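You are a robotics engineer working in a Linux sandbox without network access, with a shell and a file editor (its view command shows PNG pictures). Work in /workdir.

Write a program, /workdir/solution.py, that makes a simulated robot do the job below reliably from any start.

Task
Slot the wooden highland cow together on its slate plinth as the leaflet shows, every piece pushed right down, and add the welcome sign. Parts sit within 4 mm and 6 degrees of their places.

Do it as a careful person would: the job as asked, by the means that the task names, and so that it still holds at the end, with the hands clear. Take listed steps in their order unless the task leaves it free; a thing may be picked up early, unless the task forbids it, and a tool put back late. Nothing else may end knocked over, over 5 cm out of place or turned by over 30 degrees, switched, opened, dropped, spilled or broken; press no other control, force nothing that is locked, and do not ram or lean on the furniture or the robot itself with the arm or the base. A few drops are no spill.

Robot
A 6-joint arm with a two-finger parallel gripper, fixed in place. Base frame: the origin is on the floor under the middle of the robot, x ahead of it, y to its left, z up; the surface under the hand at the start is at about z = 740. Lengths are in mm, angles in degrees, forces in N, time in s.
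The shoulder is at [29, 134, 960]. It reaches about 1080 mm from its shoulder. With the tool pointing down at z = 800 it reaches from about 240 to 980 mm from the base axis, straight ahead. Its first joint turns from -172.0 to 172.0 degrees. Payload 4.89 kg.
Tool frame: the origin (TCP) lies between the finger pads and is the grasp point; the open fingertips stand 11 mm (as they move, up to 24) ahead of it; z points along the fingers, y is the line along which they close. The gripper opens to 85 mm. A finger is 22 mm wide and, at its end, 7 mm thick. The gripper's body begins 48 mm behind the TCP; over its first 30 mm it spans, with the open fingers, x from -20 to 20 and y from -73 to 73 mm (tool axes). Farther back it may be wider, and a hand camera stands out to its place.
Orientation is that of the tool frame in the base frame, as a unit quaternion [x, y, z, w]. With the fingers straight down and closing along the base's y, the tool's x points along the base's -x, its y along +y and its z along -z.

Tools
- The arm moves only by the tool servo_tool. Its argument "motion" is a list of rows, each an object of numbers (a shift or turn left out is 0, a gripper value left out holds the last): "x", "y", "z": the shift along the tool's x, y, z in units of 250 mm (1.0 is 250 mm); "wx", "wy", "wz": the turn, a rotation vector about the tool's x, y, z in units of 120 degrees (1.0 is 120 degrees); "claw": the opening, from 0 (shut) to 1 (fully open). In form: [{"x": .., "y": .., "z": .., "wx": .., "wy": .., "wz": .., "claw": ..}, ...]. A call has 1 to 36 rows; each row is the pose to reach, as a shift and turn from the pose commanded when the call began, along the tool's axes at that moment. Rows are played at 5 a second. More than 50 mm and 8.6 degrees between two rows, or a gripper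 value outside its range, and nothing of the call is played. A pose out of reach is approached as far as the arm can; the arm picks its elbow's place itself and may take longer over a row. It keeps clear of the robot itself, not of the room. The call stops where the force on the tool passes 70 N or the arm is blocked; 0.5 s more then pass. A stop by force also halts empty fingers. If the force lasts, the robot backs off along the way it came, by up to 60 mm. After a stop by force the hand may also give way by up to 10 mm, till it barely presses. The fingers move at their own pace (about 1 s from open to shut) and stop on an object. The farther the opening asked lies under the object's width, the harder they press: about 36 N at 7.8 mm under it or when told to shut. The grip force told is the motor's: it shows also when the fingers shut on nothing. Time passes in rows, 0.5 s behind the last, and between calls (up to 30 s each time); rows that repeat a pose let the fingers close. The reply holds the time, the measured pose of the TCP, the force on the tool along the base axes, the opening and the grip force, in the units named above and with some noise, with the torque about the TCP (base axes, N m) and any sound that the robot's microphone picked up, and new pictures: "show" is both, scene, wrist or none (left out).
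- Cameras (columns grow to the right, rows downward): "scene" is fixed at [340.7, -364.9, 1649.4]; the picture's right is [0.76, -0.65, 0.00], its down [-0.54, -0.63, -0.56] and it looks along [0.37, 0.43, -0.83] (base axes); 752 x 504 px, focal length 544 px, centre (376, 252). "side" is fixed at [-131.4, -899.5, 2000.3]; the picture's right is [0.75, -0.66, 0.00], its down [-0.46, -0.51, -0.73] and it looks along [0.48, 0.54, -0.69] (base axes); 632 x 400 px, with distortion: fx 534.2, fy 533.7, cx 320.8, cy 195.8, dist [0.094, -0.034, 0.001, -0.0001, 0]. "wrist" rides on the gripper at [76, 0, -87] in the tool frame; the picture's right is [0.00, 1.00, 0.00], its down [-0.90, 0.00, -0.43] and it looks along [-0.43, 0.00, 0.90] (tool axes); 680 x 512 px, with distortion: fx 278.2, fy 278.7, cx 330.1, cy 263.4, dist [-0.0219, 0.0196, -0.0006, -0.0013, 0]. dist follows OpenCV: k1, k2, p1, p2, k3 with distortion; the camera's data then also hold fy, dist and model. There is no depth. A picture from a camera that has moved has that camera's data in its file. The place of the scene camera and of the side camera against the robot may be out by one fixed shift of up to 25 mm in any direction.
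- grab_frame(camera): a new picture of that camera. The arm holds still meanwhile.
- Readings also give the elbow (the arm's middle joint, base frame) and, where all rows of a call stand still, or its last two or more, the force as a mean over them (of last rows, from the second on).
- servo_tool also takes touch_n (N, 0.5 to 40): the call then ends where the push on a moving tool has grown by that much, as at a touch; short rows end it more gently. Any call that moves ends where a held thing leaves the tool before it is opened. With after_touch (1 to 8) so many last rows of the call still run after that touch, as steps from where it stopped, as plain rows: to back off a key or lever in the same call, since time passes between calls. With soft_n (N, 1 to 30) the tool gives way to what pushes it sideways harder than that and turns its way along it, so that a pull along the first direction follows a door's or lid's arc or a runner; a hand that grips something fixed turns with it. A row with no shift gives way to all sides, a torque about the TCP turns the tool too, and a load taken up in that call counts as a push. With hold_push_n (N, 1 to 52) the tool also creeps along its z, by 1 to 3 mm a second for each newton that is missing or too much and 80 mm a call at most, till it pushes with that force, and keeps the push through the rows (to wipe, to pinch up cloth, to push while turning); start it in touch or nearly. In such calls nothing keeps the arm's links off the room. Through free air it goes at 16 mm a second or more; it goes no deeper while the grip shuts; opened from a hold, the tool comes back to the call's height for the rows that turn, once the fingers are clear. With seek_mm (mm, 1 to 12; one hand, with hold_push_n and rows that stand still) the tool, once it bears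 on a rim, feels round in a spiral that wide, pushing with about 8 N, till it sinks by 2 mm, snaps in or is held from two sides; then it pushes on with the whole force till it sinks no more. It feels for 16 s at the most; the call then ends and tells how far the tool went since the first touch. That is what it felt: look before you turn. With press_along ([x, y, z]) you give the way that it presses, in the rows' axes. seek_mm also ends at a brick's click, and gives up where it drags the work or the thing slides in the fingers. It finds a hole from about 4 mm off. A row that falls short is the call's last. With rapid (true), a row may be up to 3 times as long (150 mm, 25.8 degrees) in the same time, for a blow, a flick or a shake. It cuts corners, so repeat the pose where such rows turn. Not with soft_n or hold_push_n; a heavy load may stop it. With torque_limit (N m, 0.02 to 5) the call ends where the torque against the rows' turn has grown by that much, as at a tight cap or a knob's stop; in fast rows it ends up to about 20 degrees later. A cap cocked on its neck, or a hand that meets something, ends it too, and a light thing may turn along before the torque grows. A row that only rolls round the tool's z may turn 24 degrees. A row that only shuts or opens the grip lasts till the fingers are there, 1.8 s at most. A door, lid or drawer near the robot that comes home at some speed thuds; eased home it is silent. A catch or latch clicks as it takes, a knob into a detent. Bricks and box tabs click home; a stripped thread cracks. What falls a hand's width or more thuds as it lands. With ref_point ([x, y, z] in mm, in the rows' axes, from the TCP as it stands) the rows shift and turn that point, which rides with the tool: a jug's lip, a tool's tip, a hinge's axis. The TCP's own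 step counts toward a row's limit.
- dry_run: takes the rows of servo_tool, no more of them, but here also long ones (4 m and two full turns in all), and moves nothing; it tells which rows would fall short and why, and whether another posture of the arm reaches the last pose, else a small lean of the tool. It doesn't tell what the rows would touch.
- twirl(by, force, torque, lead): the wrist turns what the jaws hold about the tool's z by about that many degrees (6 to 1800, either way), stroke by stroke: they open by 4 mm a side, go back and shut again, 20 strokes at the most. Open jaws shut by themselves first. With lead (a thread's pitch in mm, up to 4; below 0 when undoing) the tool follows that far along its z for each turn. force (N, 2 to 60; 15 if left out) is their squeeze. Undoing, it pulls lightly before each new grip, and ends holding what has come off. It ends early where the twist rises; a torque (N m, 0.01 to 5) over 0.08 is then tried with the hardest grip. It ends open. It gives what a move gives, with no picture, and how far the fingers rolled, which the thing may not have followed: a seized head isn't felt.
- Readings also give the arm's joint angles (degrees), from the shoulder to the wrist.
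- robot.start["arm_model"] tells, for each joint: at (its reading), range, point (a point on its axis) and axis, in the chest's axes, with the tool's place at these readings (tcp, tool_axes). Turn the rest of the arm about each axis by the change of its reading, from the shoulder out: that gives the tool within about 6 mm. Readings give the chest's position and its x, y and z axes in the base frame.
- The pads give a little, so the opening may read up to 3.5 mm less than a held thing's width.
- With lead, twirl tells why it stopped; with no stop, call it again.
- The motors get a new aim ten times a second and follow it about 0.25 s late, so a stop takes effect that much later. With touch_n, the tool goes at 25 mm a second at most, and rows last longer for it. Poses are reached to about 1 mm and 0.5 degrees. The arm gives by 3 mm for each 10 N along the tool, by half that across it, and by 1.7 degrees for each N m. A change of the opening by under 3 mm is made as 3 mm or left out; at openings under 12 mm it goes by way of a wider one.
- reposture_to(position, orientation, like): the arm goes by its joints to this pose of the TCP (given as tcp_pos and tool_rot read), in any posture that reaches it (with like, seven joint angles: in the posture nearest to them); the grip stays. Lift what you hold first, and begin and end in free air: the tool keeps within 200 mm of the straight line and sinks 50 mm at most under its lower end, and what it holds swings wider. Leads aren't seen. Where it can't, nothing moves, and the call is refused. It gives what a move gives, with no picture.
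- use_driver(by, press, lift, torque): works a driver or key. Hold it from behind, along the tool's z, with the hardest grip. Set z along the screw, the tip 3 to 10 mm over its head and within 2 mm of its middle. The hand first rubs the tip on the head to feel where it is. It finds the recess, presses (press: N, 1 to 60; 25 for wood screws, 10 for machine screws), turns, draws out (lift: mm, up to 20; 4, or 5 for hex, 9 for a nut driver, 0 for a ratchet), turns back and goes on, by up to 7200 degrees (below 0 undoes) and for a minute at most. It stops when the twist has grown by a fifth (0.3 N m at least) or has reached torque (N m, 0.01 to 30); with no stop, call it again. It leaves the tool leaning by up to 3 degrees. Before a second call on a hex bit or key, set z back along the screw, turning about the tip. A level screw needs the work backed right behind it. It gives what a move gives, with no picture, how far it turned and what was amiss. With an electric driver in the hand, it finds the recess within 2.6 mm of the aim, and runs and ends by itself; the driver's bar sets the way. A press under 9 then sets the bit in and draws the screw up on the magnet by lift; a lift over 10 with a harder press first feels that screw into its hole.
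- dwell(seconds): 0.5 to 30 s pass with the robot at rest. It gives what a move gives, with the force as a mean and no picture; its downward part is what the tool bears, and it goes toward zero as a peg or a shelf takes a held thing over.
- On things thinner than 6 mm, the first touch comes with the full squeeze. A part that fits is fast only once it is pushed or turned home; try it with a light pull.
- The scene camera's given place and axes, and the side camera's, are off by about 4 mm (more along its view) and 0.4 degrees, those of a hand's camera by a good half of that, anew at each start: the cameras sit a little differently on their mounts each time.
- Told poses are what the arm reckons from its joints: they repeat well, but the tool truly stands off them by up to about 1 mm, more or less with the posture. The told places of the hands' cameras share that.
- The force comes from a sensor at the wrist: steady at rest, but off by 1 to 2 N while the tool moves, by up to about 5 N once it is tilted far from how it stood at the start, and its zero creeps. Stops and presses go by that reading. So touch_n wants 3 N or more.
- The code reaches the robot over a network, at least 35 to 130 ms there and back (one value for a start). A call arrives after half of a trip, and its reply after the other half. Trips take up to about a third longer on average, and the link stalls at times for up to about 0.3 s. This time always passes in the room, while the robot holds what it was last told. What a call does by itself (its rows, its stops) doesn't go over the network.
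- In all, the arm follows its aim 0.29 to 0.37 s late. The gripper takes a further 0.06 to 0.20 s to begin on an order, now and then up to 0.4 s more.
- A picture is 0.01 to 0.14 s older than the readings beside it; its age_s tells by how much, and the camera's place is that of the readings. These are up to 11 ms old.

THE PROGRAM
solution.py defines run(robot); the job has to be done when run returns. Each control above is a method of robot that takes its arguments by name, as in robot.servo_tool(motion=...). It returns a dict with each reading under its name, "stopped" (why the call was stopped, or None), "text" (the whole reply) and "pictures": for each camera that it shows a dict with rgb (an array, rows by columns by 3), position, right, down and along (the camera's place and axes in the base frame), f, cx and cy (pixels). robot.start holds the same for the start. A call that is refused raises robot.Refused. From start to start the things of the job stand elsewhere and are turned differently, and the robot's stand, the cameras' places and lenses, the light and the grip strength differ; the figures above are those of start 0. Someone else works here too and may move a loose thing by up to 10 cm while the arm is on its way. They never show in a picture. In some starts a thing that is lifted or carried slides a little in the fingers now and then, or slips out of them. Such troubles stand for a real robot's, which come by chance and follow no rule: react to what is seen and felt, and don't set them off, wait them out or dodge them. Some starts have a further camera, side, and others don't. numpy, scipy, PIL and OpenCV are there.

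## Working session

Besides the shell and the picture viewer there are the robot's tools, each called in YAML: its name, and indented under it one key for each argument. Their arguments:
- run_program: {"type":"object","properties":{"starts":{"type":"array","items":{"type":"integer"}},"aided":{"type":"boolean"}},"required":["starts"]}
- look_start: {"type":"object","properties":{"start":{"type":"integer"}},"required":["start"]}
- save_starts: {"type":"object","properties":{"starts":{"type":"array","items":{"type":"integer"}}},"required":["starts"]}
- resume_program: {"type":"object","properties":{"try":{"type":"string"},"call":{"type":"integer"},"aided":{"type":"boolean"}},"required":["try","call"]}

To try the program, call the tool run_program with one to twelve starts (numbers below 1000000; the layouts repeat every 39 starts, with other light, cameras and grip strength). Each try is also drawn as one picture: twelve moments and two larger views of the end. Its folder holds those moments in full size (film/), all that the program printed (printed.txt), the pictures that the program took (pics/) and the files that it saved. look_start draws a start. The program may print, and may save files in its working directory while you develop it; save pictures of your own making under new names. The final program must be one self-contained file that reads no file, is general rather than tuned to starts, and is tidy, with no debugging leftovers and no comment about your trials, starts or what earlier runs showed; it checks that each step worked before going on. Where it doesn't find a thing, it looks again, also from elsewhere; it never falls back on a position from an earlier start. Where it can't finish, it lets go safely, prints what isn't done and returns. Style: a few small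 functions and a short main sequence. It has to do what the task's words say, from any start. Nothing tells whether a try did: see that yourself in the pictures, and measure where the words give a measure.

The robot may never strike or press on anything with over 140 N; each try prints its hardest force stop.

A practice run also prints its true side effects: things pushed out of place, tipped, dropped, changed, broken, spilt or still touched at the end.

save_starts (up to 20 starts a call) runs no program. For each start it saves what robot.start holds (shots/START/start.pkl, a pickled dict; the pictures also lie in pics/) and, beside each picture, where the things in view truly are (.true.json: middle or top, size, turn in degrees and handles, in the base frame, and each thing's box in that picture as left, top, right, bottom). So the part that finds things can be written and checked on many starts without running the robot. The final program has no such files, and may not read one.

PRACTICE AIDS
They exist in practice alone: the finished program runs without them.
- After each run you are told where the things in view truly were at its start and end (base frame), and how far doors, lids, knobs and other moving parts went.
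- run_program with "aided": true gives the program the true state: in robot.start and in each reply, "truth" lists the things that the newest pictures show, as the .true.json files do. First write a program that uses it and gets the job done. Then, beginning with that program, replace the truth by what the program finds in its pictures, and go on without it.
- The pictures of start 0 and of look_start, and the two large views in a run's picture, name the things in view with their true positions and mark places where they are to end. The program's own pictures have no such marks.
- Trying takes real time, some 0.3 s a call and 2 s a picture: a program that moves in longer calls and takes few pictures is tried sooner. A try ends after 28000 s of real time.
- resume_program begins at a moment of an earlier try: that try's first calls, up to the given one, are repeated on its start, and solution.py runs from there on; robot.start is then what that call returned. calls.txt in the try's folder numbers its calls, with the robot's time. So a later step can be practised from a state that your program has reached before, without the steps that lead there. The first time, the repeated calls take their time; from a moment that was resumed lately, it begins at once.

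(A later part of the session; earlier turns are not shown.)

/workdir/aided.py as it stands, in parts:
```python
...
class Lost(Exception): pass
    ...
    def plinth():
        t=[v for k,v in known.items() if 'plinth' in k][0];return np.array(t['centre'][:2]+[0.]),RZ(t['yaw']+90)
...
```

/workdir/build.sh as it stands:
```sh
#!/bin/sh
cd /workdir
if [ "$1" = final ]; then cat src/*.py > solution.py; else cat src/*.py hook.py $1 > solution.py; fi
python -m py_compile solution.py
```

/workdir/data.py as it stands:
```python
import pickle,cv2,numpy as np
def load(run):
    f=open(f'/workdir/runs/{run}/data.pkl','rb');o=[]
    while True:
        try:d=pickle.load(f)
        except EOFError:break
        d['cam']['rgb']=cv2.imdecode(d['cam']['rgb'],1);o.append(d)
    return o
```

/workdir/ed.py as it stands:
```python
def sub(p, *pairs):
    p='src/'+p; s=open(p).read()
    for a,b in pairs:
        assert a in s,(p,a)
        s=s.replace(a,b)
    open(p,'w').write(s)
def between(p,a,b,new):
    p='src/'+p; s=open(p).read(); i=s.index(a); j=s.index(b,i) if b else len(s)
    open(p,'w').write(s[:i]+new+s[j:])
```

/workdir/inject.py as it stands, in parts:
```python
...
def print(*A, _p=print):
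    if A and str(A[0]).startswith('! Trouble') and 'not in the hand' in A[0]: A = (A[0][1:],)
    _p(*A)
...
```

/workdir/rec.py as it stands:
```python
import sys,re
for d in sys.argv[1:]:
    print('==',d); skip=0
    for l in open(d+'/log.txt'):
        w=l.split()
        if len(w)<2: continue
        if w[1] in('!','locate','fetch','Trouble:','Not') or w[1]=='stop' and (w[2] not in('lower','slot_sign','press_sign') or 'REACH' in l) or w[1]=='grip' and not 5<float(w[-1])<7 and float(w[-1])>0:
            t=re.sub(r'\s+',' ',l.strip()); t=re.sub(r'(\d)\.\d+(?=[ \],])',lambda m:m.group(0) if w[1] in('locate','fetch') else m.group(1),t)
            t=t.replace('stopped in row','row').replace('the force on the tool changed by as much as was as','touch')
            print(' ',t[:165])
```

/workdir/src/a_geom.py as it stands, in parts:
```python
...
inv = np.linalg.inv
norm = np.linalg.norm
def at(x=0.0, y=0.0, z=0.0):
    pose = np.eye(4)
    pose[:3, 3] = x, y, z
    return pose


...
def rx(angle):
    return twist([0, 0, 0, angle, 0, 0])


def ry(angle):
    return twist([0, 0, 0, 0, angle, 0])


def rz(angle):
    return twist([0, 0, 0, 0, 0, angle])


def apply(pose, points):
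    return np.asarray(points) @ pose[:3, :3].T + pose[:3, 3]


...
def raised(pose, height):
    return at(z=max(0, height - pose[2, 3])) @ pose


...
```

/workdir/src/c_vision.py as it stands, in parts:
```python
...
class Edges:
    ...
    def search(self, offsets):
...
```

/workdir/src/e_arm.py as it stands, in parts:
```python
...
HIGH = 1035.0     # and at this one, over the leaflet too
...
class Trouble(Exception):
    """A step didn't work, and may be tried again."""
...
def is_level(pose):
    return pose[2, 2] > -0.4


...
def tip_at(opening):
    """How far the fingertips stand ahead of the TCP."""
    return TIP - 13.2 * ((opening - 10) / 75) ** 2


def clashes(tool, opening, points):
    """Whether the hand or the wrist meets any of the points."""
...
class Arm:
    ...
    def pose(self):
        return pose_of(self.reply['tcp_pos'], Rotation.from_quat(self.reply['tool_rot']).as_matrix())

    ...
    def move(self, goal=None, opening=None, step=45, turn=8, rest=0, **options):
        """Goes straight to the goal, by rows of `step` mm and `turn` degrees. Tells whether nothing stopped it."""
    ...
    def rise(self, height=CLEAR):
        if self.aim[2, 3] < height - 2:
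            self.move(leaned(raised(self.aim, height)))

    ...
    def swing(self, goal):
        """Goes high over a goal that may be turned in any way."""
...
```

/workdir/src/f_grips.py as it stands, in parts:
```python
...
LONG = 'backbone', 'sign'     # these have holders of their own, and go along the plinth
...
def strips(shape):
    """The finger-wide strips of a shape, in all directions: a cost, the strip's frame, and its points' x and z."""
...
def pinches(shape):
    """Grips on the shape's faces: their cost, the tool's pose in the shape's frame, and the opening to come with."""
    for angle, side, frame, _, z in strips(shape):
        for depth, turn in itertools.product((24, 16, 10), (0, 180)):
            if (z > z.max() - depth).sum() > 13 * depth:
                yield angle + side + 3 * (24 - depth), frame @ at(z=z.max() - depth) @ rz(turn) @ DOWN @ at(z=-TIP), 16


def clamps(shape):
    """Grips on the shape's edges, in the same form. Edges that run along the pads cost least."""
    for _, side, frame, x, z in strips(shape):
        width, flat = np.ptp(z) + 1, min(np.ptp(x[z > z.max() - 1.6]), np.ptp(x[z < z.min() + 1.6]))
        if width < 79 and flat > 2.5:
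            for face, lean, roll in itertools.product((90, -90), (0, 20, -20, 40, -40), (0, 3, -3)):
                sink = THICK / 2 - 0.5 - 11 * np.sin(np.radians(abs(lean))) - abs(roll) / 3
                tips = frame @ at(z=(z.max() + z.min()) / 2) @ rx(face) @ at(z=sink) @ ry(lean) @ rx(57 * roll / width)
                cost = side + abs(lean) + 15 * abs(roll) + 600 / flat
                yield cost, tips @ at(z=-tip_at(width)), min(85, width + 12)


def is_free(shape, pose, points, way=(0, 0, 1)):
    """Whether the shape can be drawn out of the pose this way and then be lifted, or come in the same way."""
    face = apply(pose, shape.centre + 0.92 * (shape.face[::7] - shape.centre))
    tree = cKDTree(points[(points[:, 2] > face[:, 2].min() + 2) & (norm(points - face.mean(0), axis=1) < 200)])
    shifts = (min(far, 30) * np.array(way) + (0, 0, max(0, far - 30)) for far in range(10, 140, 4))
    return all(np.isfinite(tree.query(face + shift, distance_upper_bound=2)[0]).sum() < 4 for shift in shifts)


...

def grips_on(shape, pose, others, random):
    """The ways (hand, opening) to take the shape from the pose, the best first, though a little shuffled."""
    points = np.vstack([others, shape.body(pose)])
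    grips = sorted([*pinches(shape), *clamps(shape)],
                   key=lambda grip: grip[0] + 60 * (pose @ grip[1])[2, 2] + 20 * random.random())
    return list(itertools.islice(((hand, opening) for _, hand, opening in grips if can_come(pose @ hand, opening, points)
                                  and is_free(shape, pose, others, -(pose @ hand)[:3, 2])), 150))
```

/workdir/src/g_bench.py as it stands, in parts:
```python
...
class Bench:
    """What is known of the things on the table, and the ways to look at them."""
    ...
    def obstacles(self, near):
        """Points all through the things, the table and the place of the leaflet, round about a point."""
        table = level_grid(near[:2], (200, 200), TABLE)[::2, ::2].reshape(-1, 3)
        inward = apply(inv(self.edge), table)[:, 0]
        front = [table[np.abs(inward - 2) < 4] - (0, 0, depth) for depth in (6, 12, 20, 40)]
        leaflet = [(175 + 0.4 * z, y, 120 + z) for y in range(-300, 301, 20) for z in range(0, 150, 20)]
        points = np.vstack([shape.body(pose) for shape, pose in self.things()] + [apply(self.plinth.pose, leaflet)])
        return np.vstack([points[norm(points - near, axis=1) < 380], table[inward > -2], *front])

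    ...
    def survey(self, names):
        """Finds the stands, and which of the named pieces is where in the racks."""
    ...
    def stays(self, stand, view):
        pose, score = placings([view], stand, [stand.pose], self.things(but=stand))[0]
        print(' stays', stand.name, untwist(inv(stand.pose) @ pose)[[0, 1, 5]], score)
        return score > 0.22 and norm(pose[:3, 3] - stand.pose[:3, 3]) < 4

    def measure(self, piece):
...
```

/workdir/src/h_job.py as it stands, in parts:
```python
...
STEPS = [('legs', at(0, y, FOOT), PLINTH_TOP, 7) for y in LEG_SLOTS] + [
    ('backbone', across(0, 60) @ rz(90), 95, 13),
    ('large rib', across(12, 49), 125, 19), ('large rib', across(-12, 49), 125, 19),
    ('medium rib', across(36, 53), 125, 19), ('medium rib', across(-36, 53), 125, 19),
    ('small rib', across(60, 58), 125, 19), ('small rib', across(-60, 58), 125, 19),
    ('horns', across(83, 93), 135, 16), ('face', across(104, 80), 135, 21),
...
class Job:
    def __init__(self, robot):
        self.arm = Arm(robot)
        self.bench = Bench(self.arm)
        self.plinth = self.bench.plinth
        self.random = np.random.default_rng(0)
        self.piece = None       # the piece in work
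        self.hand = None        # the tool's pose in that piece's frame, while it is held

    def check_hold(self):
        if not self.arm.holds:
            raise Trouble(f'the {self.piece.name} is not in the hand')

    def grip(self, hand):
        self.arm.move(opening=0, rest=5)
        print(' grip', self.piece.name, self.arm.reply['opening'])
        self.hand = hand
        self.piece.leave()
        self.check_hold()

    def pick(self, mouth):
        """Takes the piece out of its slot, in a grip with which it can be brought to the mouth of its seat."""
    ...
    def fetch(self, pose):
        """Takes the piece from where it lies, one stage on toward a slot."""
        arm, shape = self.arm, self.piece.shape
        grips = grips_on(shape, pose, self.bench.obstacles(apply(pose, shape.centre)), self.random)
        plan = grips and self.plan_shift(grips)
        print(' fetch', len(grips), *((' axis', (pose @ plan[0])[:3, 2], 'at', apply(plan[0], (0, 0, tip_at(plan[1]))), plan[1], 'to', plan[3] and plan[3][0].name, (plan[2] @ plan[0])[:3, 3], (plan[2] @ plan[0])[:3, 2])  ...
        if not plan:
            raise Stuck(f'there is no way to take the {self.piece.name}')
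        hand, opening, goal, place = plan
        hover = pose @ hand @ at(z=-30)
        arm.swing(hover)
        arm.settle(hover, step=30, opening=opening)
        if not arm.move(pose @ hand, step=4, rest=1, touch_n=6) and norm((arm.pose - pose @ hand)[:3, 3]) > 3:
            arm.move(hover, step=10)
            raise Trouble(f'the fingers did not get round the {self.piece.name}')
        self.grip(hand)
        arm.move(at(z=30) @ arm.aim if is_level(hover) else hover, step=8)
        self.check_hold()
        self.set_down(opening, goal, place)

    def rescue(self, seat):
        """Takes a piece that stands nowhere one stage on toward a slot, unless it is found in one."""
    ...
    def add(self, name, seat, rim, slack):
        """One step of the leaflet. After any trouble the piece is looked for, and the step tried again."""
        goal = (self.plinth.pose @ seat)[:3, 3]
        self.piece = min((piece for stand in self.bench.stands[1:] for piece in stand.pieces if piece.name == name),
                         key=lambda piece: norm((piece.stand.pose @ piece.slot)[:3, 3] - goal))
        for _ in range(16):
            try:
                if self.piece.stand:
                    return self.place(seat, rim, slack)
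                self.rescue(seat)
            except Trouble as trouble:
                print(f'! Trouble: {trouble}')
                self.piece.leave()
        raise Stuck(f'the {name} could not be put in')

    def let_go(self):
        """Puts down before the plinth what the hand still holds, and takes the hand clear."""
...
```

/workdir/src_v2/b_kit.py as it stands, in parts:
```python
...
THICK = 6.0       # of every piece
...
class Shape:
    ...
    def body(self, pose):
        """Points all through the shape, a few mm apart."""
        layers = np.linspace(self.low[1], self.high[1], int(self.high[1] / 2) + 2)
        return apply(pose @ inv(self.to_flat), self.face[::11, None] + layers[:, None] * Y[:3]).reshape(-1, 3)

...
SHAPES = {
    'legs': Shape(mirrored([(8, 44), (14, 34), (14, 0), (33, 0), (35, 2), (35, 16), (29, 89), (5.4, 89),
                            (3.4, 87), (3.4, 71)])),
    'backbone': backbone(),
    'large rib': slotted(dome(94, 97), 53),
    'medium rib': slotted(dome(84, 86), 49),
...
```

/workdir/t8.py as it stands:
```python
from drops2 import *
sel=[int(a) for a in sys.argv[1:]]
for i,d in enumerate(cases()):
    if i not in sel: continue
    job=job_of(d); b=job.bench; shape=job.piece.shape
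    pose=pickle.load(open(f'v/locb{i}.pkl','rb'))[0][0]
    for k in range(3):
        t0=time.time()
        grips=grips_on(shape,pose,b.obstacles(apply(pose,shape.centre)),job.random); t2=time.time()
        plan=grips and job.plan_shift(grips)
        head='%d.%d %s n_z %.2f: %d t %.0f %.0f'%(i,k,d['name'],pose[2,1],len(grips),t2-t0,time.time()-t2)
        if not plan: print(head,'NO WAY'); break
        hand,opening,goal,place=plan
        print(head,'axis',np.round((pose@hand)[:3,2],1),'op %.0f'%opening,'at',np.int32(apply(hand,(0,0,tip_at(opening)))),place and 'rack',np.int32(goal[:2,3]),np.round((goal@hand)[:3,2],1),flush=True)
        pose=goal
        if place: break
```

```bash
cd /workdir && python - <<'E'
from ed import *
sub('f_grips.py',
('''def is_free(''','''def hooks(shape):
    """Grips with the corner of one finger in the shape's slot, in the same form."""
    z = shape.face[np.abs(shape.face[:, 0]) < 2, 2]
    if z.min() > 40:
        for face, turn, side in itertools.product((90, -90), (0, 180), (1, -1)):
            corner = at(z=(z.max() + z.min()) / 2) @ ry(turn) @ rx(face) @ ry(45 * side)
            yield 120, corner @ at(11 * side, 0, -tip_at(np.ptp(z)) - 0.5), np.ptp(z) + 12


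def is_free('''),
("[*pinches(shape), *clamps(shape)]","[*pinches(shape), *clamps(shape), *hooks(shape)]"))
sub('g_bench.py',
("np.abs(inward - 2) < 4] - (0, 0, depth)","np.abs(inward + 2) < 4] - (0, 0, depth)"),
("table[inward > -2]","table[inward > -6]"))
sub('h_job.py',
("""        if not arm.move(pose @ hand, step=4, rest=1, touch_n=6) and norm((arm.pose - pose @ hand)[:3, 3]) > 3:
            arm.move(hover, step=10)
            raise Trouble(f'the fingers did not get round the {self.piece.name}')
        self.grip(hand)
""","""        arm.move(pose @ hand, step=4, rest=1, touch_n=6)
        if norm((arm.aim - pose @ hand)[:3, 3]) > (7 if opening < 20 else 3):
            arm.move(hover, step=10)
            raise Trouble(f'the fingers did not get round the {self.piece.name}')
        self.grip(inv(pose) @ arm.aim)
"""))
E
cat > t10.py <<'E'
from dev import *
for n in 'large rib','medium rib','small rib':
    s=SHAPES[n]; print(n)
    C=sorted([*clamps(s)],key=lambda g:g[0])
    seen=set()
    for c,h,o in C:
        k=(tuple(np.int32(apply(h,(0,0,tip_at(o-12)))[[0,2]]/4)),int(o))
        if abs(h[1,2])>.999 and k not in seen: seen.add(k); print(' %.0f'%c,np.int32(apply(h,(0,0,tip_at(o-12)))),h[:3,1].round(1),o)
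        if len(seen)>5: break
    for c,h,o in hooks(s): print(' hook',clashes(h,o,s.body(np.eye(4))),o,end='')
    print()
E
python t10.py
```

```text
large rib
 220 [-35  -2  11] [-0.7  0.   0.7] 60.37615433949868
 220 [35 -2 11] [0.7 0.  0.7] 60.37615433949868
 hook True 55.0 hook True 55.0 hook True 55.0 hook True 55.0 hook True 55.0 hook True 55.0 hook True 55.0 hook True 55.0
medium rib
 180 [ 0 -3 71] [-1.  0.  0.] 85
 206 [-29  -3  35] [ 0.3  0.  -1. ] 85
 250 [27 -2 28] [-0.5  0.  -0.9] 83.92562584220408
 hook True 48.0 hook True 48.0 hook True 48.0 hook True 48.0 hook True 48.0 hook True 48.0 hook True 48.0 hook True 48.0
small rib
 35 [ 0 -2 35] [1. 0. 0.] 84.0
 35 [ 0 -2 37] [-0.  0. -1.] 85
 43 [ 0 -2 25] [-1.  0.  0.] 84.0
 52 [ 0 -2 15] [-1.  0.  0.] 84.0
 56 [ 9 -2 37] [-0.  0. -1.] 85
 56 [-10  -2  37] [-0.  0. -1.] 85
 hook True 41.0 hook True 41.0 hook True 41.0 hook True 41.0 hook True 41.0 hook True 41.0 hook True 41.0 hook True 41.0
```

```bash
cd /workdir && python - <<'E'
from ed import *
between('f_grips.py','def hooks(','def is_free(','''def hooks(shape):
    """Grips with the corner of one finger in the shape's slot, in the same form."""
    z = shape.face[np.abs(shape.face[:, 0]) < 2, 2]
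    opening = np.ptp(z) + 12
    if z.min() > 40:
        for face, turn, side in itertools.product((90, -90), (0, 180), (1, -1)):
            corner = at(z=(z.max() + z.min()) / 2) @ ry(turn) @ rx(face) @ at(z=2 - THICK / 2) @ ry(45 * side)
            yield 120, corner @ at(11 * side, 0, -tip_at(opening)), opening


''')
E
python t10.py | grep hook
cat > x3.py <<'E'


def run(robot):
    job = Job(robot); arm, bench = job.arm, job.bench
    bench.survey([step[0] for step in STEPS if step[0] not in LONG])
    rng = np.random.default_rng(int(abs(job.plinth.pose[0, 3] * 1e6)))
    for name in 'large rib', 'medium rib':
        piece = job.piece = next(p for s in bench.racks for p in s.pieces if p.name == name)
        goal = job.plinth.pose @ at(-150, rng.uniform(-30, 30), 4) @ rz(rng.uniform(-80, 80)) @ rx(rng.choice([-25, 25]))
        try:
            job.pick(raised(goal, 850))
            arm.rise(HIGH); arm.move(raised(goal @ job.hand, HIGH)); arm.move(goal @ job.hand); arm.move(opening=60, rest=6)
            for _ in range(5):
                try:
                    if not piece.stand: job.rescue(STEPS[3][1])
                except Trouble as t: print('! Trouble', t)
            print('!', name, piece.stand and piece.stand.name)
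        except (Stuck, Trouble) as t: print('! STUCK', t); break
    job.let_go()
E
./build.sh x3.py
```

```text
 hook False 55.0 hook False 55.0 hook False 55.0 hook False 55.0 hook False 55.0 hook False 55.0 hook False 55.0 hook False 55.0
 hook False 48.0 hook False 48.0 hook False 48.0 hook False 48.0 hook False 48.0 hook False 48.0 hook False 48.0 hook False 48.0
 hook False 41.0 hook False 41.0 hook False 41.0 hook False 41.0 hook False 41.0 hook False 41.0 hook False 41.0 hook False 41.0
```

run_program:
  starts: [1,2]
  aided: true

```text
start 1: the program ran to its end; ended at 794 s after 302 calls; force stops 0; side effects: none; picture: runs/034_start1/film.png
truly, at the start (base frame, mm): large rib middle [799.0, 393.0, 794.0], turned -28.0 degrees; pair of legs middle [782.0, 363.0, 790.0], turned -28.0 degrees; cow face middle [766.0, 333.0, 780.0], turned -28.0 degrees; small rib middle [750.0, 304.0, 783.0], turned -28.0 degrees; cow muzzle middle [734.0, 274.0, 767.0], turned -28.0 degrees; medium rib middle [718.0, 244.0, 789.0], turned -28.0 degrees; cow tail middle [791.0, -203.0, 778.0], turned -24.0 degrees; medium rib middle [778.0, -234.0, 789.0], turned -24.0 degrees; pair of horns middle [764.0, -265.0, 783.0], turned -24.0 degrees; pair of legs middle [750.0, -296.0, 790.0], turned -24.0 degrees; small rib middle [736.0, -327.0, 783.0], turned -24.0 degrees; cow fringe middle [722.0, -358.0, 769.0], turned -24.0 degrees; large rib middle [708.0, -389.0, 794.0], turned -24.0 degrees; cow backbone middle [912.0, 302.0, 783.0], turned -101.0 degrees; welcome sign middle [990.0, -285.0, 765.0], turned -72.0 degrees; slotted holder middle [758.0, 319.0, 749.0], turned -118.0 degrees
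truly, at the end (base frame, mm): large rib middle [797.0, 394.0, 794.0], turned -28.0 degrees; pair of legs middle [783.0, 363.0, 790.0], turned -28.0 degrees; cow face middle [766.0, 333.0, 780.0], turned -28.0 degrees; small rib middle [750.0, 304.0, 783.0], turned -28.0 degrees; cow muzzle middle [734.0, 274.0, 767.0], turned -28.0 degrees; medium rib middle [717.0, 244.0, 789.0], turned -28.0 degrees; cow tail middle [791.0, -203.0, 778.0], turned -24.0 degrees; medium rib middle [778.0, -234.0, 789.0], turned -24.0 degrees; pair of horns middle [764.0, -265.0, 783.0], turned -24.0 degrees; pair of legs middle [750.0, -296.0, 790.0], turned -24.0 degrees; small rib middle [736.0, -327.0, 783.0], turned -24.0 degrees; cow fringe middle [722.0, -358.0, 769.0], turned -24.0 degrees; large rib middle [708.0, -389.0, 794.0], turned -24.0 degrees; cow backbone middle [912.0, 302.0, 783.0], turned -101.0 degrees; welcome sign middle [990.0, -285.0, 765.0], turned -72.0 degrees; slotted holder middle [758.0, 319.0, 749.0], turned -118.0 degrees
! Trouble the large rib is not in the hand
! large rib rack
! medium rib rack

start 2: the program ran to its end; ended at 652 s after 230 calls; force stops 0; side effects: cow rib is still touched; picture: runs/034_start2/film.png
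truly, at the start (base frame, mm): large rib middle [860.0, 287.0, 794.0], turned -6.0 degrees; pair of legs middle [856.0, 253.0, 790.0], turned -6.0 degrees; cow face middle [853.0, 219.0, 780.0], turned -6.0 degrees; small rib middle [850.0, 185.0, 783.0], turned -6.0 degrees; cow muzzle middle [846.0, 151.0, 767.0], turned -6.0 degrees; medium rib middle [843.0, 117.0, 789.0], turned -6.0 degrees; cow tail middle [783.0, -290.0, 778.0], turned 15.0 degrees; medium rib middle [792.0, -323.0, 789.0], turned 15.0 degrees; pair of horns middle [801.0, -356.0, 783.0], turned 15.0 degrees; pair of legs middle [810.0, -389.0, 790.0], turned 15.0 degrees; small rib middle [819.0, -422.0, 783.0], turned 15.0 degrees; cow fringe middle [828.0, -454.0, 769.0], turned 15.0 degrees; large rib middle [837.0, -487.0, 794.0], turned 15.0 degrees; cow backbone middle [980.0, 260.0, 783.0], turned -89.0 degrees; welcome sign middle [968.0, -345.0, 765.0], turned -83.0 degrees; slotted holder middle [851.0, 202.0, 749.0], turned -96.0 degrees
truly, at the end (base frame, mm): large rib middle [860.0, 286.0, 794.0], turned -6.0 degrees; pair of legs middle [856.0, 253.0, 790.0], turned -6.0 degrees; cow face middle [853.0, 219.0, 780.0], turned -6.0 degrees; small rib middle [850.0, 185.0, 783.0], turned -6.0 degrees; cow muzzle middle [846.0, 151.0, 767.0], turned -6.0 degrees; medium rib middle [966.0, 54.0, 1011.0], turned 85.0 degrees; cow tail middle [783.0, -290.0, 778.0], turned 15.0 degrees; medium rib middle [792.0, -323.0, 789.0], turned 15.0 degrees; pair of horns middle [801.0, -356.0, 783.0], turned 15.0 degrees; pair of legs middle [810.0, -389.0, 790.0], turned 15.0 degrees; small rib middle [819.0, -422.0, 783.0], turned 15.0 degrees; cow fringe middle [828.0, -454.0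, 769.0], turned 15.0 degrees; large rib middle [837.0, -487.0, 794.0], turned 15.0 degrees; cow backbone middle [980.0, 260.0, 783.0], turned -89.0 degrees; welcome sign middle [968.0, -345.0, 765.0], turned -83.0 degrees; slate plinth middle [896.0, -98.0, 750.0], turned -90.0 degrees
! large rib rack
! STUCK the medium rib was not found
```

```bash
cd /workdir && python rec.py runs/034_start1 runs/034_start2; grep -h "grip\|insert" runs/034_start1/log.txt | cut -c1-120; tail -12 runs/034_start2/log.txt | cut -c1-200
```

```text
== runs/034_start1
  #65 locate large rib [659 25 744] 0.51 None | [796 397 792] 0.10 rack | [796 397 792] 0.10 rack | up 1.00
  #65 fetch 48 axis [-0.47 -0.52 -0.72] at [ 7.78 8.78 75. ] 55.00 to None [592.38 126.17 765.53] [-0. -0.71 -0.71]
  #71 grip large rib 44.10
  #103 locate large rib [620 119 744] 0.52 None | [795 397 792] 0.10 rack | [795 397 792] 0.10 rack | up -1.00
  #103 fetch 125 axis [ 1. -0. 0.] at [-0.08 0. 72.58] 16 to rack [797.48 393.61 842.7 ] [ 0. -0. -1.]
  #111 ! Trouble the large rib is not in the hand
  #135 locate large rib [672 80 743] 0.50 None | [794 398 792] 0.11 rack | [794 398 792] 0.11 rack | [839 -2 835] 0.08 plinth | up -1.00
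  #135 fetch 52 axis [ 0.01 -0.71 -0.7 ] at [-7.78 -8.78 75. ] 55.00 to None [592.38 126.32 765.53] [-0. -0.71 -0.71]
  #141 grip large rib 44.10
  #173 locate large rib [620 120 744] 0.50 None | [795 397 792] 0.11 rack | [795 397 792] 0.11 rack | [842 -1 835] 0.07 plinth | up -1.00
  #173 fetch 127 axis [ 1. -0.01 -0.01] at [-0.08 0. 72.58] 16 to rack [797.41 393.62 842.7 ] [ 0. -0. -1.]
  #199 ! large rib rack
  #232 locate medium rib [684 50 744] 0.49 None | [719 240 787] 0.09 rack | [719 240 787] 0.09 rack | up 1.00
  #232 fetch 68 axis [-0.69 -0.1 -0.72] at [ 7.78 8.78 67.5 ] 48.00 to None [588.88 127.11 766.49] [-0. -0.71 -0.71]
  #238 grip medium rib 36.90
  #270 locate medium rib [614 120 743] 0.48 None | [719 239 787] 0.09 rack | [719 239 787] 0.09 rack | up -1.00
  #270 fetch 146 axis [ 1. -0.01 0. ] at [-0.1 0. 61.58] 16 to rack [717.03 243.9 831.7 ] [ 0. -0. -1.]
  #296 ! medium rib rack
== runs/034_start2
  #66 locate large rib [733 -29 744] 0.58 None | [858 290 792] 0.13 rack | [858 290 792] 0.13 rack | [891 -97 835] 0.08 plinth | up -1.00
  #66 fetch 55 axis [-0.69 -0.13 -0.71] at [-7.78 -8.78 75. ] 55.00 to None [645.04 -94.19 765.53] [-0. -0.71 -0.71]
  #72 grip large rib 43.90
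  #104 locate large rib [ 676 -100 743] 0.49 None | [856 290 792] 0.13 rack | [856 290 792] 0.13 rack | up -1.00
  #104 fetch 150 axis [ 1. -0.02 -0. ] at [-0.08 0. 72.58] 16 to rack [860.58 286.59 842.7 ] [ 0. -0. -1.]
  #130 ! large rib rack
  #163 locate medium rib [ 774 -134 743] 0.46 None | [818 117 794] 0.13 None | [849 121 786] 0.11 rack | up -1.00
  #163 fetch 20 axis [ 0. -0.01 -1. ] at [27.41 -1.33 28.8 ] 83.93 to None [680.26 -72.76 755.7 ] [-0. 0. -1.]
  #169 grip medium rib 48.00
  #202 locate medium rib [957 -61 777] 0.22 None | [957 -25 776] 0.19 None | [849 121 786] 0.11 rack | [889 -99 830] 0.09 plinth | up -0.31
  #227 locate medium rib [957 -91 778] 0.20 None | [ 958 -139 776] 0.18 None | [838 120 787] 0.12 rack | [ 889 -100 830] 0.09 plinth | up -0.31
  #227 ! STUCK the medium rib was not found
#38  grip large rib 6.10
#71  grip large rib 44.10
#111  grip large rib 0.00
#141  grip large rib 44.10
#181  grip large rib 6.10
#195  insert large rib [0. 0.] 0.60 [-0.6, 0.3, 1.8]
#205  grip medium rib 6.10
#238  grip medium rib 36.90
#278  grip medium rib 6.10
#292  insert medium rib [0. 0.] 1.50 [-0.6, 0.3, 3.8]
#132  follow rack [ 0.19 -0.07 -0.05] 0.51 0.24
#132  measure medium rib [-0.15  0.18] 0.40
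#134  stays rack [ 0.05 -0.02  0.21] 0.49
#135  tip 0 tilt 0.00
#136  grip medium rib 6.00
#163  locate medium rib [ 774 -134  743] 0.46 None | [818 117 794] 0.13 None | [849 121 786] 0.11 rack | up -1.00
#163  fetch 20  axis [ 0.   -0.01 -1.  ] at [27.41 -1.33 28.8 ] 83.93 to None [680.26 -72.76 755.7 ] [-0.  0. -1.]
#169  grip medium rib 48.00
#176   stop lower [680.4, -72.3, 762.7] 40.80 [-0.3, -0.4, 1.4] stopped in row 6: the force on the tool changed by as much as was aske
#202  locate medium rib [957 -61 777] 0.22 None | [957 -25 776] 0.19 None | [849 121 786] 0.11 rack | [889 -99 830] 0.09 plinth | up -0.31
#227  locate medium rib [957 -91 778] 0.20 None | [ 958 -139  776] 0.18 None | [838 120 787] 0.12 rack | [ 889 -100  830] 0.09 plinth | up -0.31
#227 ! STUCK the medium rib was not found
```

```bash
cd /workdir && grep -B12 "#392 ! Trouble" runs/033_start15/log.txt | cut -c1-150; grep -A6 "#413  locate" runs/033_start15/log.txt | cut -c1-150; cat > t10.py <<'E'
from dev import *
for n,s in SHAPES.items():
    L=[]
    for a,side,frame,x,z in strips(s):
        width, flat = np.ptp(z) + 1, min(np.ptp(x[z > z.max() - 1.6]), np.ptp(x[z < z.min() + 1.6]))
        if width<79: L.append(flat)
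    L=np.array(L); print(n,[(L>t).sum()//2 for t in (2.5,4.5,6,10,15)])
E
python t10.py | sed 's/np.int64//g'
```

```text
#368  insert fringe [0. 0.] 0.50 [-0.9, 1.2, -0.1]
#374  press fringe -0.30 [-0.8, 1.4, 1.0]
#378  seat fringe [ 0.16 -0.43  1.03] 0.45
#380  follow sign's holder [ 0.81 -0.57  0.18] 0.61 0.33
#380  measure sign [-0.25 -0.28] 0.59
#382  stays sign's holder [ 4.37  0.64 -0.29] 0.52
#385  follow sign's holder [-0.21 -0.08  0.06] 0.61 0.30
#385  measure sign [ 0.02 -0.31] 0.60
#387  stays sign's holder [ 4.74  0.71 -0.35] 0.54
#390  follow sign's holder [ 0.04  0.33 -0.03] 0.62 0.33
#390  measure sign [-0.17 -0.25] 0.60
#392  stays sign's holder [ 4.64  0.47 -0.37] 0.56
#392 ! Trouble: the sign's holder does not stay in its place
#413  locate sign [ 857 -333  764] 0.41 sign's holder | [689  98 750] 0.24 None | [731 -99 764] 0.17 plinth | up -0.02
#415  follow sign's holder [ 1.9  -0.27  0.72] 0.61 0.35
#415  measure sign [-0.89 -0.01] 0.60
#417  stays sign's holder [ 3.    0.71 -0.31] 0.55
#418  tip 0 tilt -0.00
#419  grip sign 6.00
#422 ! DROP sign traverse 2/7
legs [(29), (23), (19), (9), (7)]
backbone [(63), (41), (31), (17), (10)]
large rib [(2), (0), (0), (0), (0)]
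medium rib [(3), (0), (0), (0), (0)]
small rib [(34), (18), (12), (6), (4)]
horns [(47), (23), (17), (5), (3)]
face [(39), (17), (13), (4), (2)]
muzzle [(34), (27), (23), (5), (3)]
fringe [(38), (24), (18), (7), (3)]
sign [(45), (27), (19), (9), (9)]
tail [(44), (29), (21), (5), (4)]
```

```bash
cd /workdir && grep -H "plinth \[.*mount" runs/03[34]*/log.txt runs/027*/log.txt | cut -c6-150; grep -h "stays" runs/033_start15/log.txt | cut -c1-80 | awk '{$1="";print}' | tr '\n' ';' | sed 's/stays//g'; echo; python - <<'E'
import glob,re,numpy as np
for pat in '02[0-2]*','024*','03[34]*':
    R={}
    for f in glob.glob('/workdir/runs/%s/log.txt'%pat):
        for l in open(f):
            m=re.search(r'stays (.*) \[(.*)\] (.*)',l)
            if m: R.setdefault(m[1],[]).append([*map(float,m[2].split()),float(m[3])])
    for k,v in R.items():
        v=np.array(v); print(pat,k,len(v),'mean',v.mean(0).round(2),'sd',v.std(0).round(2),'max',np.abs(v).max(0).round(1),'min score',v[:,3].min())
E
```

```text
033_start12/log.txt:#25 plinth [788.38 -99.6 ] -0.02 mount [ 0.32  0.91 -0.28  0.03 -0.09 -0.05]
033_start13/log.txt:#26 plinth [791.19  50.76] -0.76 mount [ 3.12  1.29 -6.42  0.12 -0.33  0.43]
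033_start14/log.txt:#26 plinth [789.75  52.77] -0.67 mount [ 1.91 -0.17 -8.24  0.1  -0.36  0.62]
033_start15/log.txt:#26 plinth [ 788.36 -101.61] 0.19 mount [-1.98  1.37  0.09 -0.03  0.39  0.19]
034_start1/log.txt:#26 plinth [838.96   0.13] -0.03 mount [-1.38  3.16 -0.02 -0.16 -0.25 -0.1 ]
034_start2/log.txt:#27 plinth [ 890.75 -100.28] -0.00 mount [ 2.74  0.2  -0.49 -0.01  0.01 -0.04]
027_start12/log.txt:#25 plinth [788.26 -99.55] -0.04 mount [-0.37  1.36 -0.16  0.11  0.02  0.03]
027_start13/log.txt:#26 plinth [791.23  50.49] -0.14 mount [ 1.14  1.41 -7.    0.12  0.11  0.03]
027_start14/log.txt:#26 plinth [789.78  52.77] -0.65 mount [ 2.07 -0.63 -8.24  0.03 -0.38  0.62]
027_start15/log.txt:#26 plinth [ 788.3  -101.57] 0.16 mount [-0.5   1.2   0.06 -0.09  0.15  0.08]
  rack [-0.11 -0.18 -0.06] 0.52;  plinth [ 0.16 0.05 -0.09] 0.73;  rack [ 0.17 -0.37 -0.13] 0.50;  plinth [-0.46 -0.01 -0.12] 0.60;  backbone's holder [-0.07 0.21 0.09] 0.70;  plinth [-0.06 0.32 -0.05] 0.61;  rack [-0.41 -0.39 -0.08] 0.59;  rack [-0.11 0.16 0.12] 0.44;  plinth [-0.64 -0.07 -0. ] 0.55;  rack [0.47 0.51 0.35] 0.54;  plinth [ 0.28 -0.04 0.13] 0.53;  rack [ 0.35 -0.38 -0.1 ] 0.54;  plinth [-0.09 -0.19 0.11] 0.51;  rack [-0.23 -0.08 0.01] 0.70;  plinth [ 0.16 -0.25 0.04] 0.50;  rack [ 0.45 -0. -0.17] 0.59;  plinth [-0.25 -0.13 0.34] 0.51;  rack [ 0.26 -0.07 -0.06] 0.68;  rack [-0.38 0.08 0.05] 0.76;  plinth [ 0.53 -0.77 0.41] 0.48;  rack [0.22 0.75 0.23] 0.63;  plinth [ 0.61 -0.29 0.3 ] 0.51;  rack [ 0.55 -0.1 -0.08] 0.57;  plinth [ 0.62 -0.32 0.36] 0.51;  sign's holder [ 4.37 0.64 -0.29] 0.52;  sign's holder [ 4.74 0.71 -0.35] 0.54;  sign's holder [ 4.64 0.47 -0.37] 0.56;  sign's holder [ 3. 0.71 -0.31] 0.55;  rack [0.16 0.2 0.09] 0.80;  rack [0.28 0.57 0.29] 0.63;  plinth [0.31 0.3 0.01] 0.55;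  rack [ 0.26 -0.52 -0.07] 0.79;
02[0-2]* rack 276 mean [0.14 0.07 0.01 0.63] sd [0.34 0.28 0.09 0.09] max [3.2 0.9 0.3 0.8] min score 0.4
02[0-2]* plinth 264 mean [ 0.09 -0.    0.03  0.58] sd [0.32 0.34 0.16 0.08] max [1.2 1.1 0.7 0.8] min score 0.44
02[0-2]* backbone's holder 22 mean [-0.08  0.08  0.01  0.62] sd [0.26 0.35 0.08 0.07] max [0.6 0.8 0.2 0.7] min score 0.48
02[0-2]* sign's holder 19 mean [ 0.32  0.1  -0.18  0.59] sd [1.51 0.48 0.29 0.04] max [4.7 1.1 0.7 0.6] min score 0.51
024* rack 78 mean [0.19 0.11 0.02 0.6 ] sd [0.21 0.22 0.09 0.08] max [0.8 0.5 0.4 0.8] min score 0.43
024* plinth 58 mean [ 0.06 -0.11 -0.    0.6 ] sd [0.25 0.38 0.15 0.09] max [0.7 1.2 0.6 0.8] min score 0.41
024* backbone's holder 7 mean [-0.17 -0.16  0.02  0.63] sd [0.23 0.48 0.11 0.06] max [0.6 0.7 0.2 0.7] min score 0.55
024* sign's holder 3 mean [ 1.23  0.06 -0.29  0.6 ] sd [2.35 0.13 0.15 0.02] max [4.5 0.2 0.4 0.6] min score 0.57
03[34]* rack 46 mean [0.1  0.12 0.03 0.62] sd [0.24 0.35 0.11 0.1 ] max [0.6 1.1 0.4 0.8] min score 0.44
03[34]* plinth 30 mean [ 0.1  -0.13  0.06  0.59] sd [0.34 0.32 0.13 0.09] max [0.8 0.8 0.4 0.8] min score 0.48
03[34]* backbone's holder 4 mean [ 0.16 -0.07  0.06  0.72] sd [0.22 0.25 0.06 0.04] max [0.5 0.3 0.1 0.8] min score 0.66
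03[34]* sign's holder 5 mean [ 3.34  0.47 -0.23  0.56] sd [1.81 0.34 0.19 0.04] max [4.7 0.7 0.4 0.6] min score 0.52
```

```bash
cd /workdir && python - <<'E'
from ed import *
sub('f_grips.py',("flat > 2.5","flat > 4.5"),
('''def grips_on(shape, pose, others, random):
    """The ways (hand, opening) to take the shape from the pose, the best first, though a little shuffled."""
''','''def grips_on(shape, pose, others, attempt):
    """The ways (hand, opening) to take the shape from the pose: the best first, but shuffled more at each attempt."""
    random = np.random.default_rng(attempt)
'''),
("+ 20 * random.random())","+ (10 + 40 * attempt) * random.random())"))
sub('g_bench.py',
("        return score > 0.22 and norm(pose[:3, 3] - stand.pose[:3, 3]) < 4\n",
 "        return score > 0.22 and norm((inv(stand.pose) @ pose)[:2, 3] / (7 if stand in self.holders else 4, 3)) < 1\n"))
sub('h_job.py',
("        self.random = np.random.default_rng(0)\n","        self.misses = 0         # how often the fingers have failed to take up the piece in work\n"),
("self.bench.obstacles(apply(pose, shape.centre)), self.random)","self.bench.obstacles(apply(pose, shape.centre)), self.misses)"),
("""        hover = pose @ hand @ at(z=-30)
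        arm.swing(hover)
""","""        hover = pose @ hand @ at(z=-30)
        self.misses += 1
        arm.swing(hover)
"""),
("""        self.grip(inv(pose) @ arm.aim)
        arm.move(at(z=30) @ arm.aim if is_level(hover) else hover, step=8)
        self.check_hold()
""","""        self.grip(inv(pose) @ arm.aim)
        if not 4 < opening - arm.reply['opening'] < 17:
            arm.move(opening=opening, rest=3)
            arm.move(hover, step=8)
            raise Trouble(f'the {self.piece.name} is not held as planned')
        arm.move(at(z=30) @ arm.aim if is_level(hover) else hover, step=8)
        self.check_hold()
        self.misses -= 1
"""),
("""        for _ in range(16):
            try:""","""        self.misses = 0
        for _ in range(16):
            try:"""))
E
sed -i 's/job.random/0/' t8.py
cat >> hook.py <<'E'
_locate = Bench.locate
def _loc(self, piece, seat):
    _pk.dump(dict(state=dict(stands=[(s.name, s.pose, [(p.name, p.slot, p.local) for p in s.pieces]) for s in self.stands], edge=self.edge, name=piece.name, home=(self.stands.index(piece.home[0]), piece.home[1]), seat=seat), call=_N[0]), _OUT)
    return _locate(self, piece, seat)
Bench.locate = _loc
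E
cat > data.py <<'E'
import pickle,cv2,numpy as np
def load(run,states=False):
    f=open(f'/workdir/runs/{run}/data.pkl','rb');o=[];S=[]
    while True:
        try:d=pickle.load(f)
        except EOFError:break
        if 'state' in d: S.append(d); continue
        d['cam']['rgb']=cv2.imdecode(d['cam']['rgb'],1);o.append(d)
    return (o,S) if states else o
E
./build.sh; df -h /workdir | tail -1; du -sh runs; cat res.py
```

```text
/dev/vda        252G  9.2G   73G  12% /
7.6G	runs
import sys,re,numpy as np
for d in sys.argv[1:]:
    L=open(d+'/log.txt').read().split('\n');print('==',d,L[0][:110])
    for l in L:
        w=l.split()
        if len(w)<2: continue
        f=[float(x) for x in re.findall(r'-?\d+\.\d*',l)]
        odd=w[1] in('!','stop','Not','sign') and not (w[1]=='stop' and w[2]=='slot_sign')
        if w[1]=='insert': odd=abs(f[2])>1.5 or f[0] or f[1] or max(map(abs,f[3:]))>3
        if w[1]=='press': odd=f[0]>0.6 or f[0]<-2.5
        if w[1]=='seat': odd=max(map(abs,f[:3]))>2.2 or f[3]<0.33
        if w[1]=='stays': odd=max(map(abs,f[:2]))>1.6 or f[3]<0.33
        if w[1]=='follow': odd=max(map(abs,f[:2]))>3 or f[3]<0.36 or f[3]-f[4]<0.05
        if w[1]=='measure': odd=abs(f[0])>1.3 or abs(f[1])>1 or max(f[2:])<0.28
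        if w[1]=='tip': odd=w[2]!='0' or abs(f[0])>12
        if w[1] in('locate','fetch','edge'): odd=True
        if odd: print('  ',' '.join(w)[:130])
```

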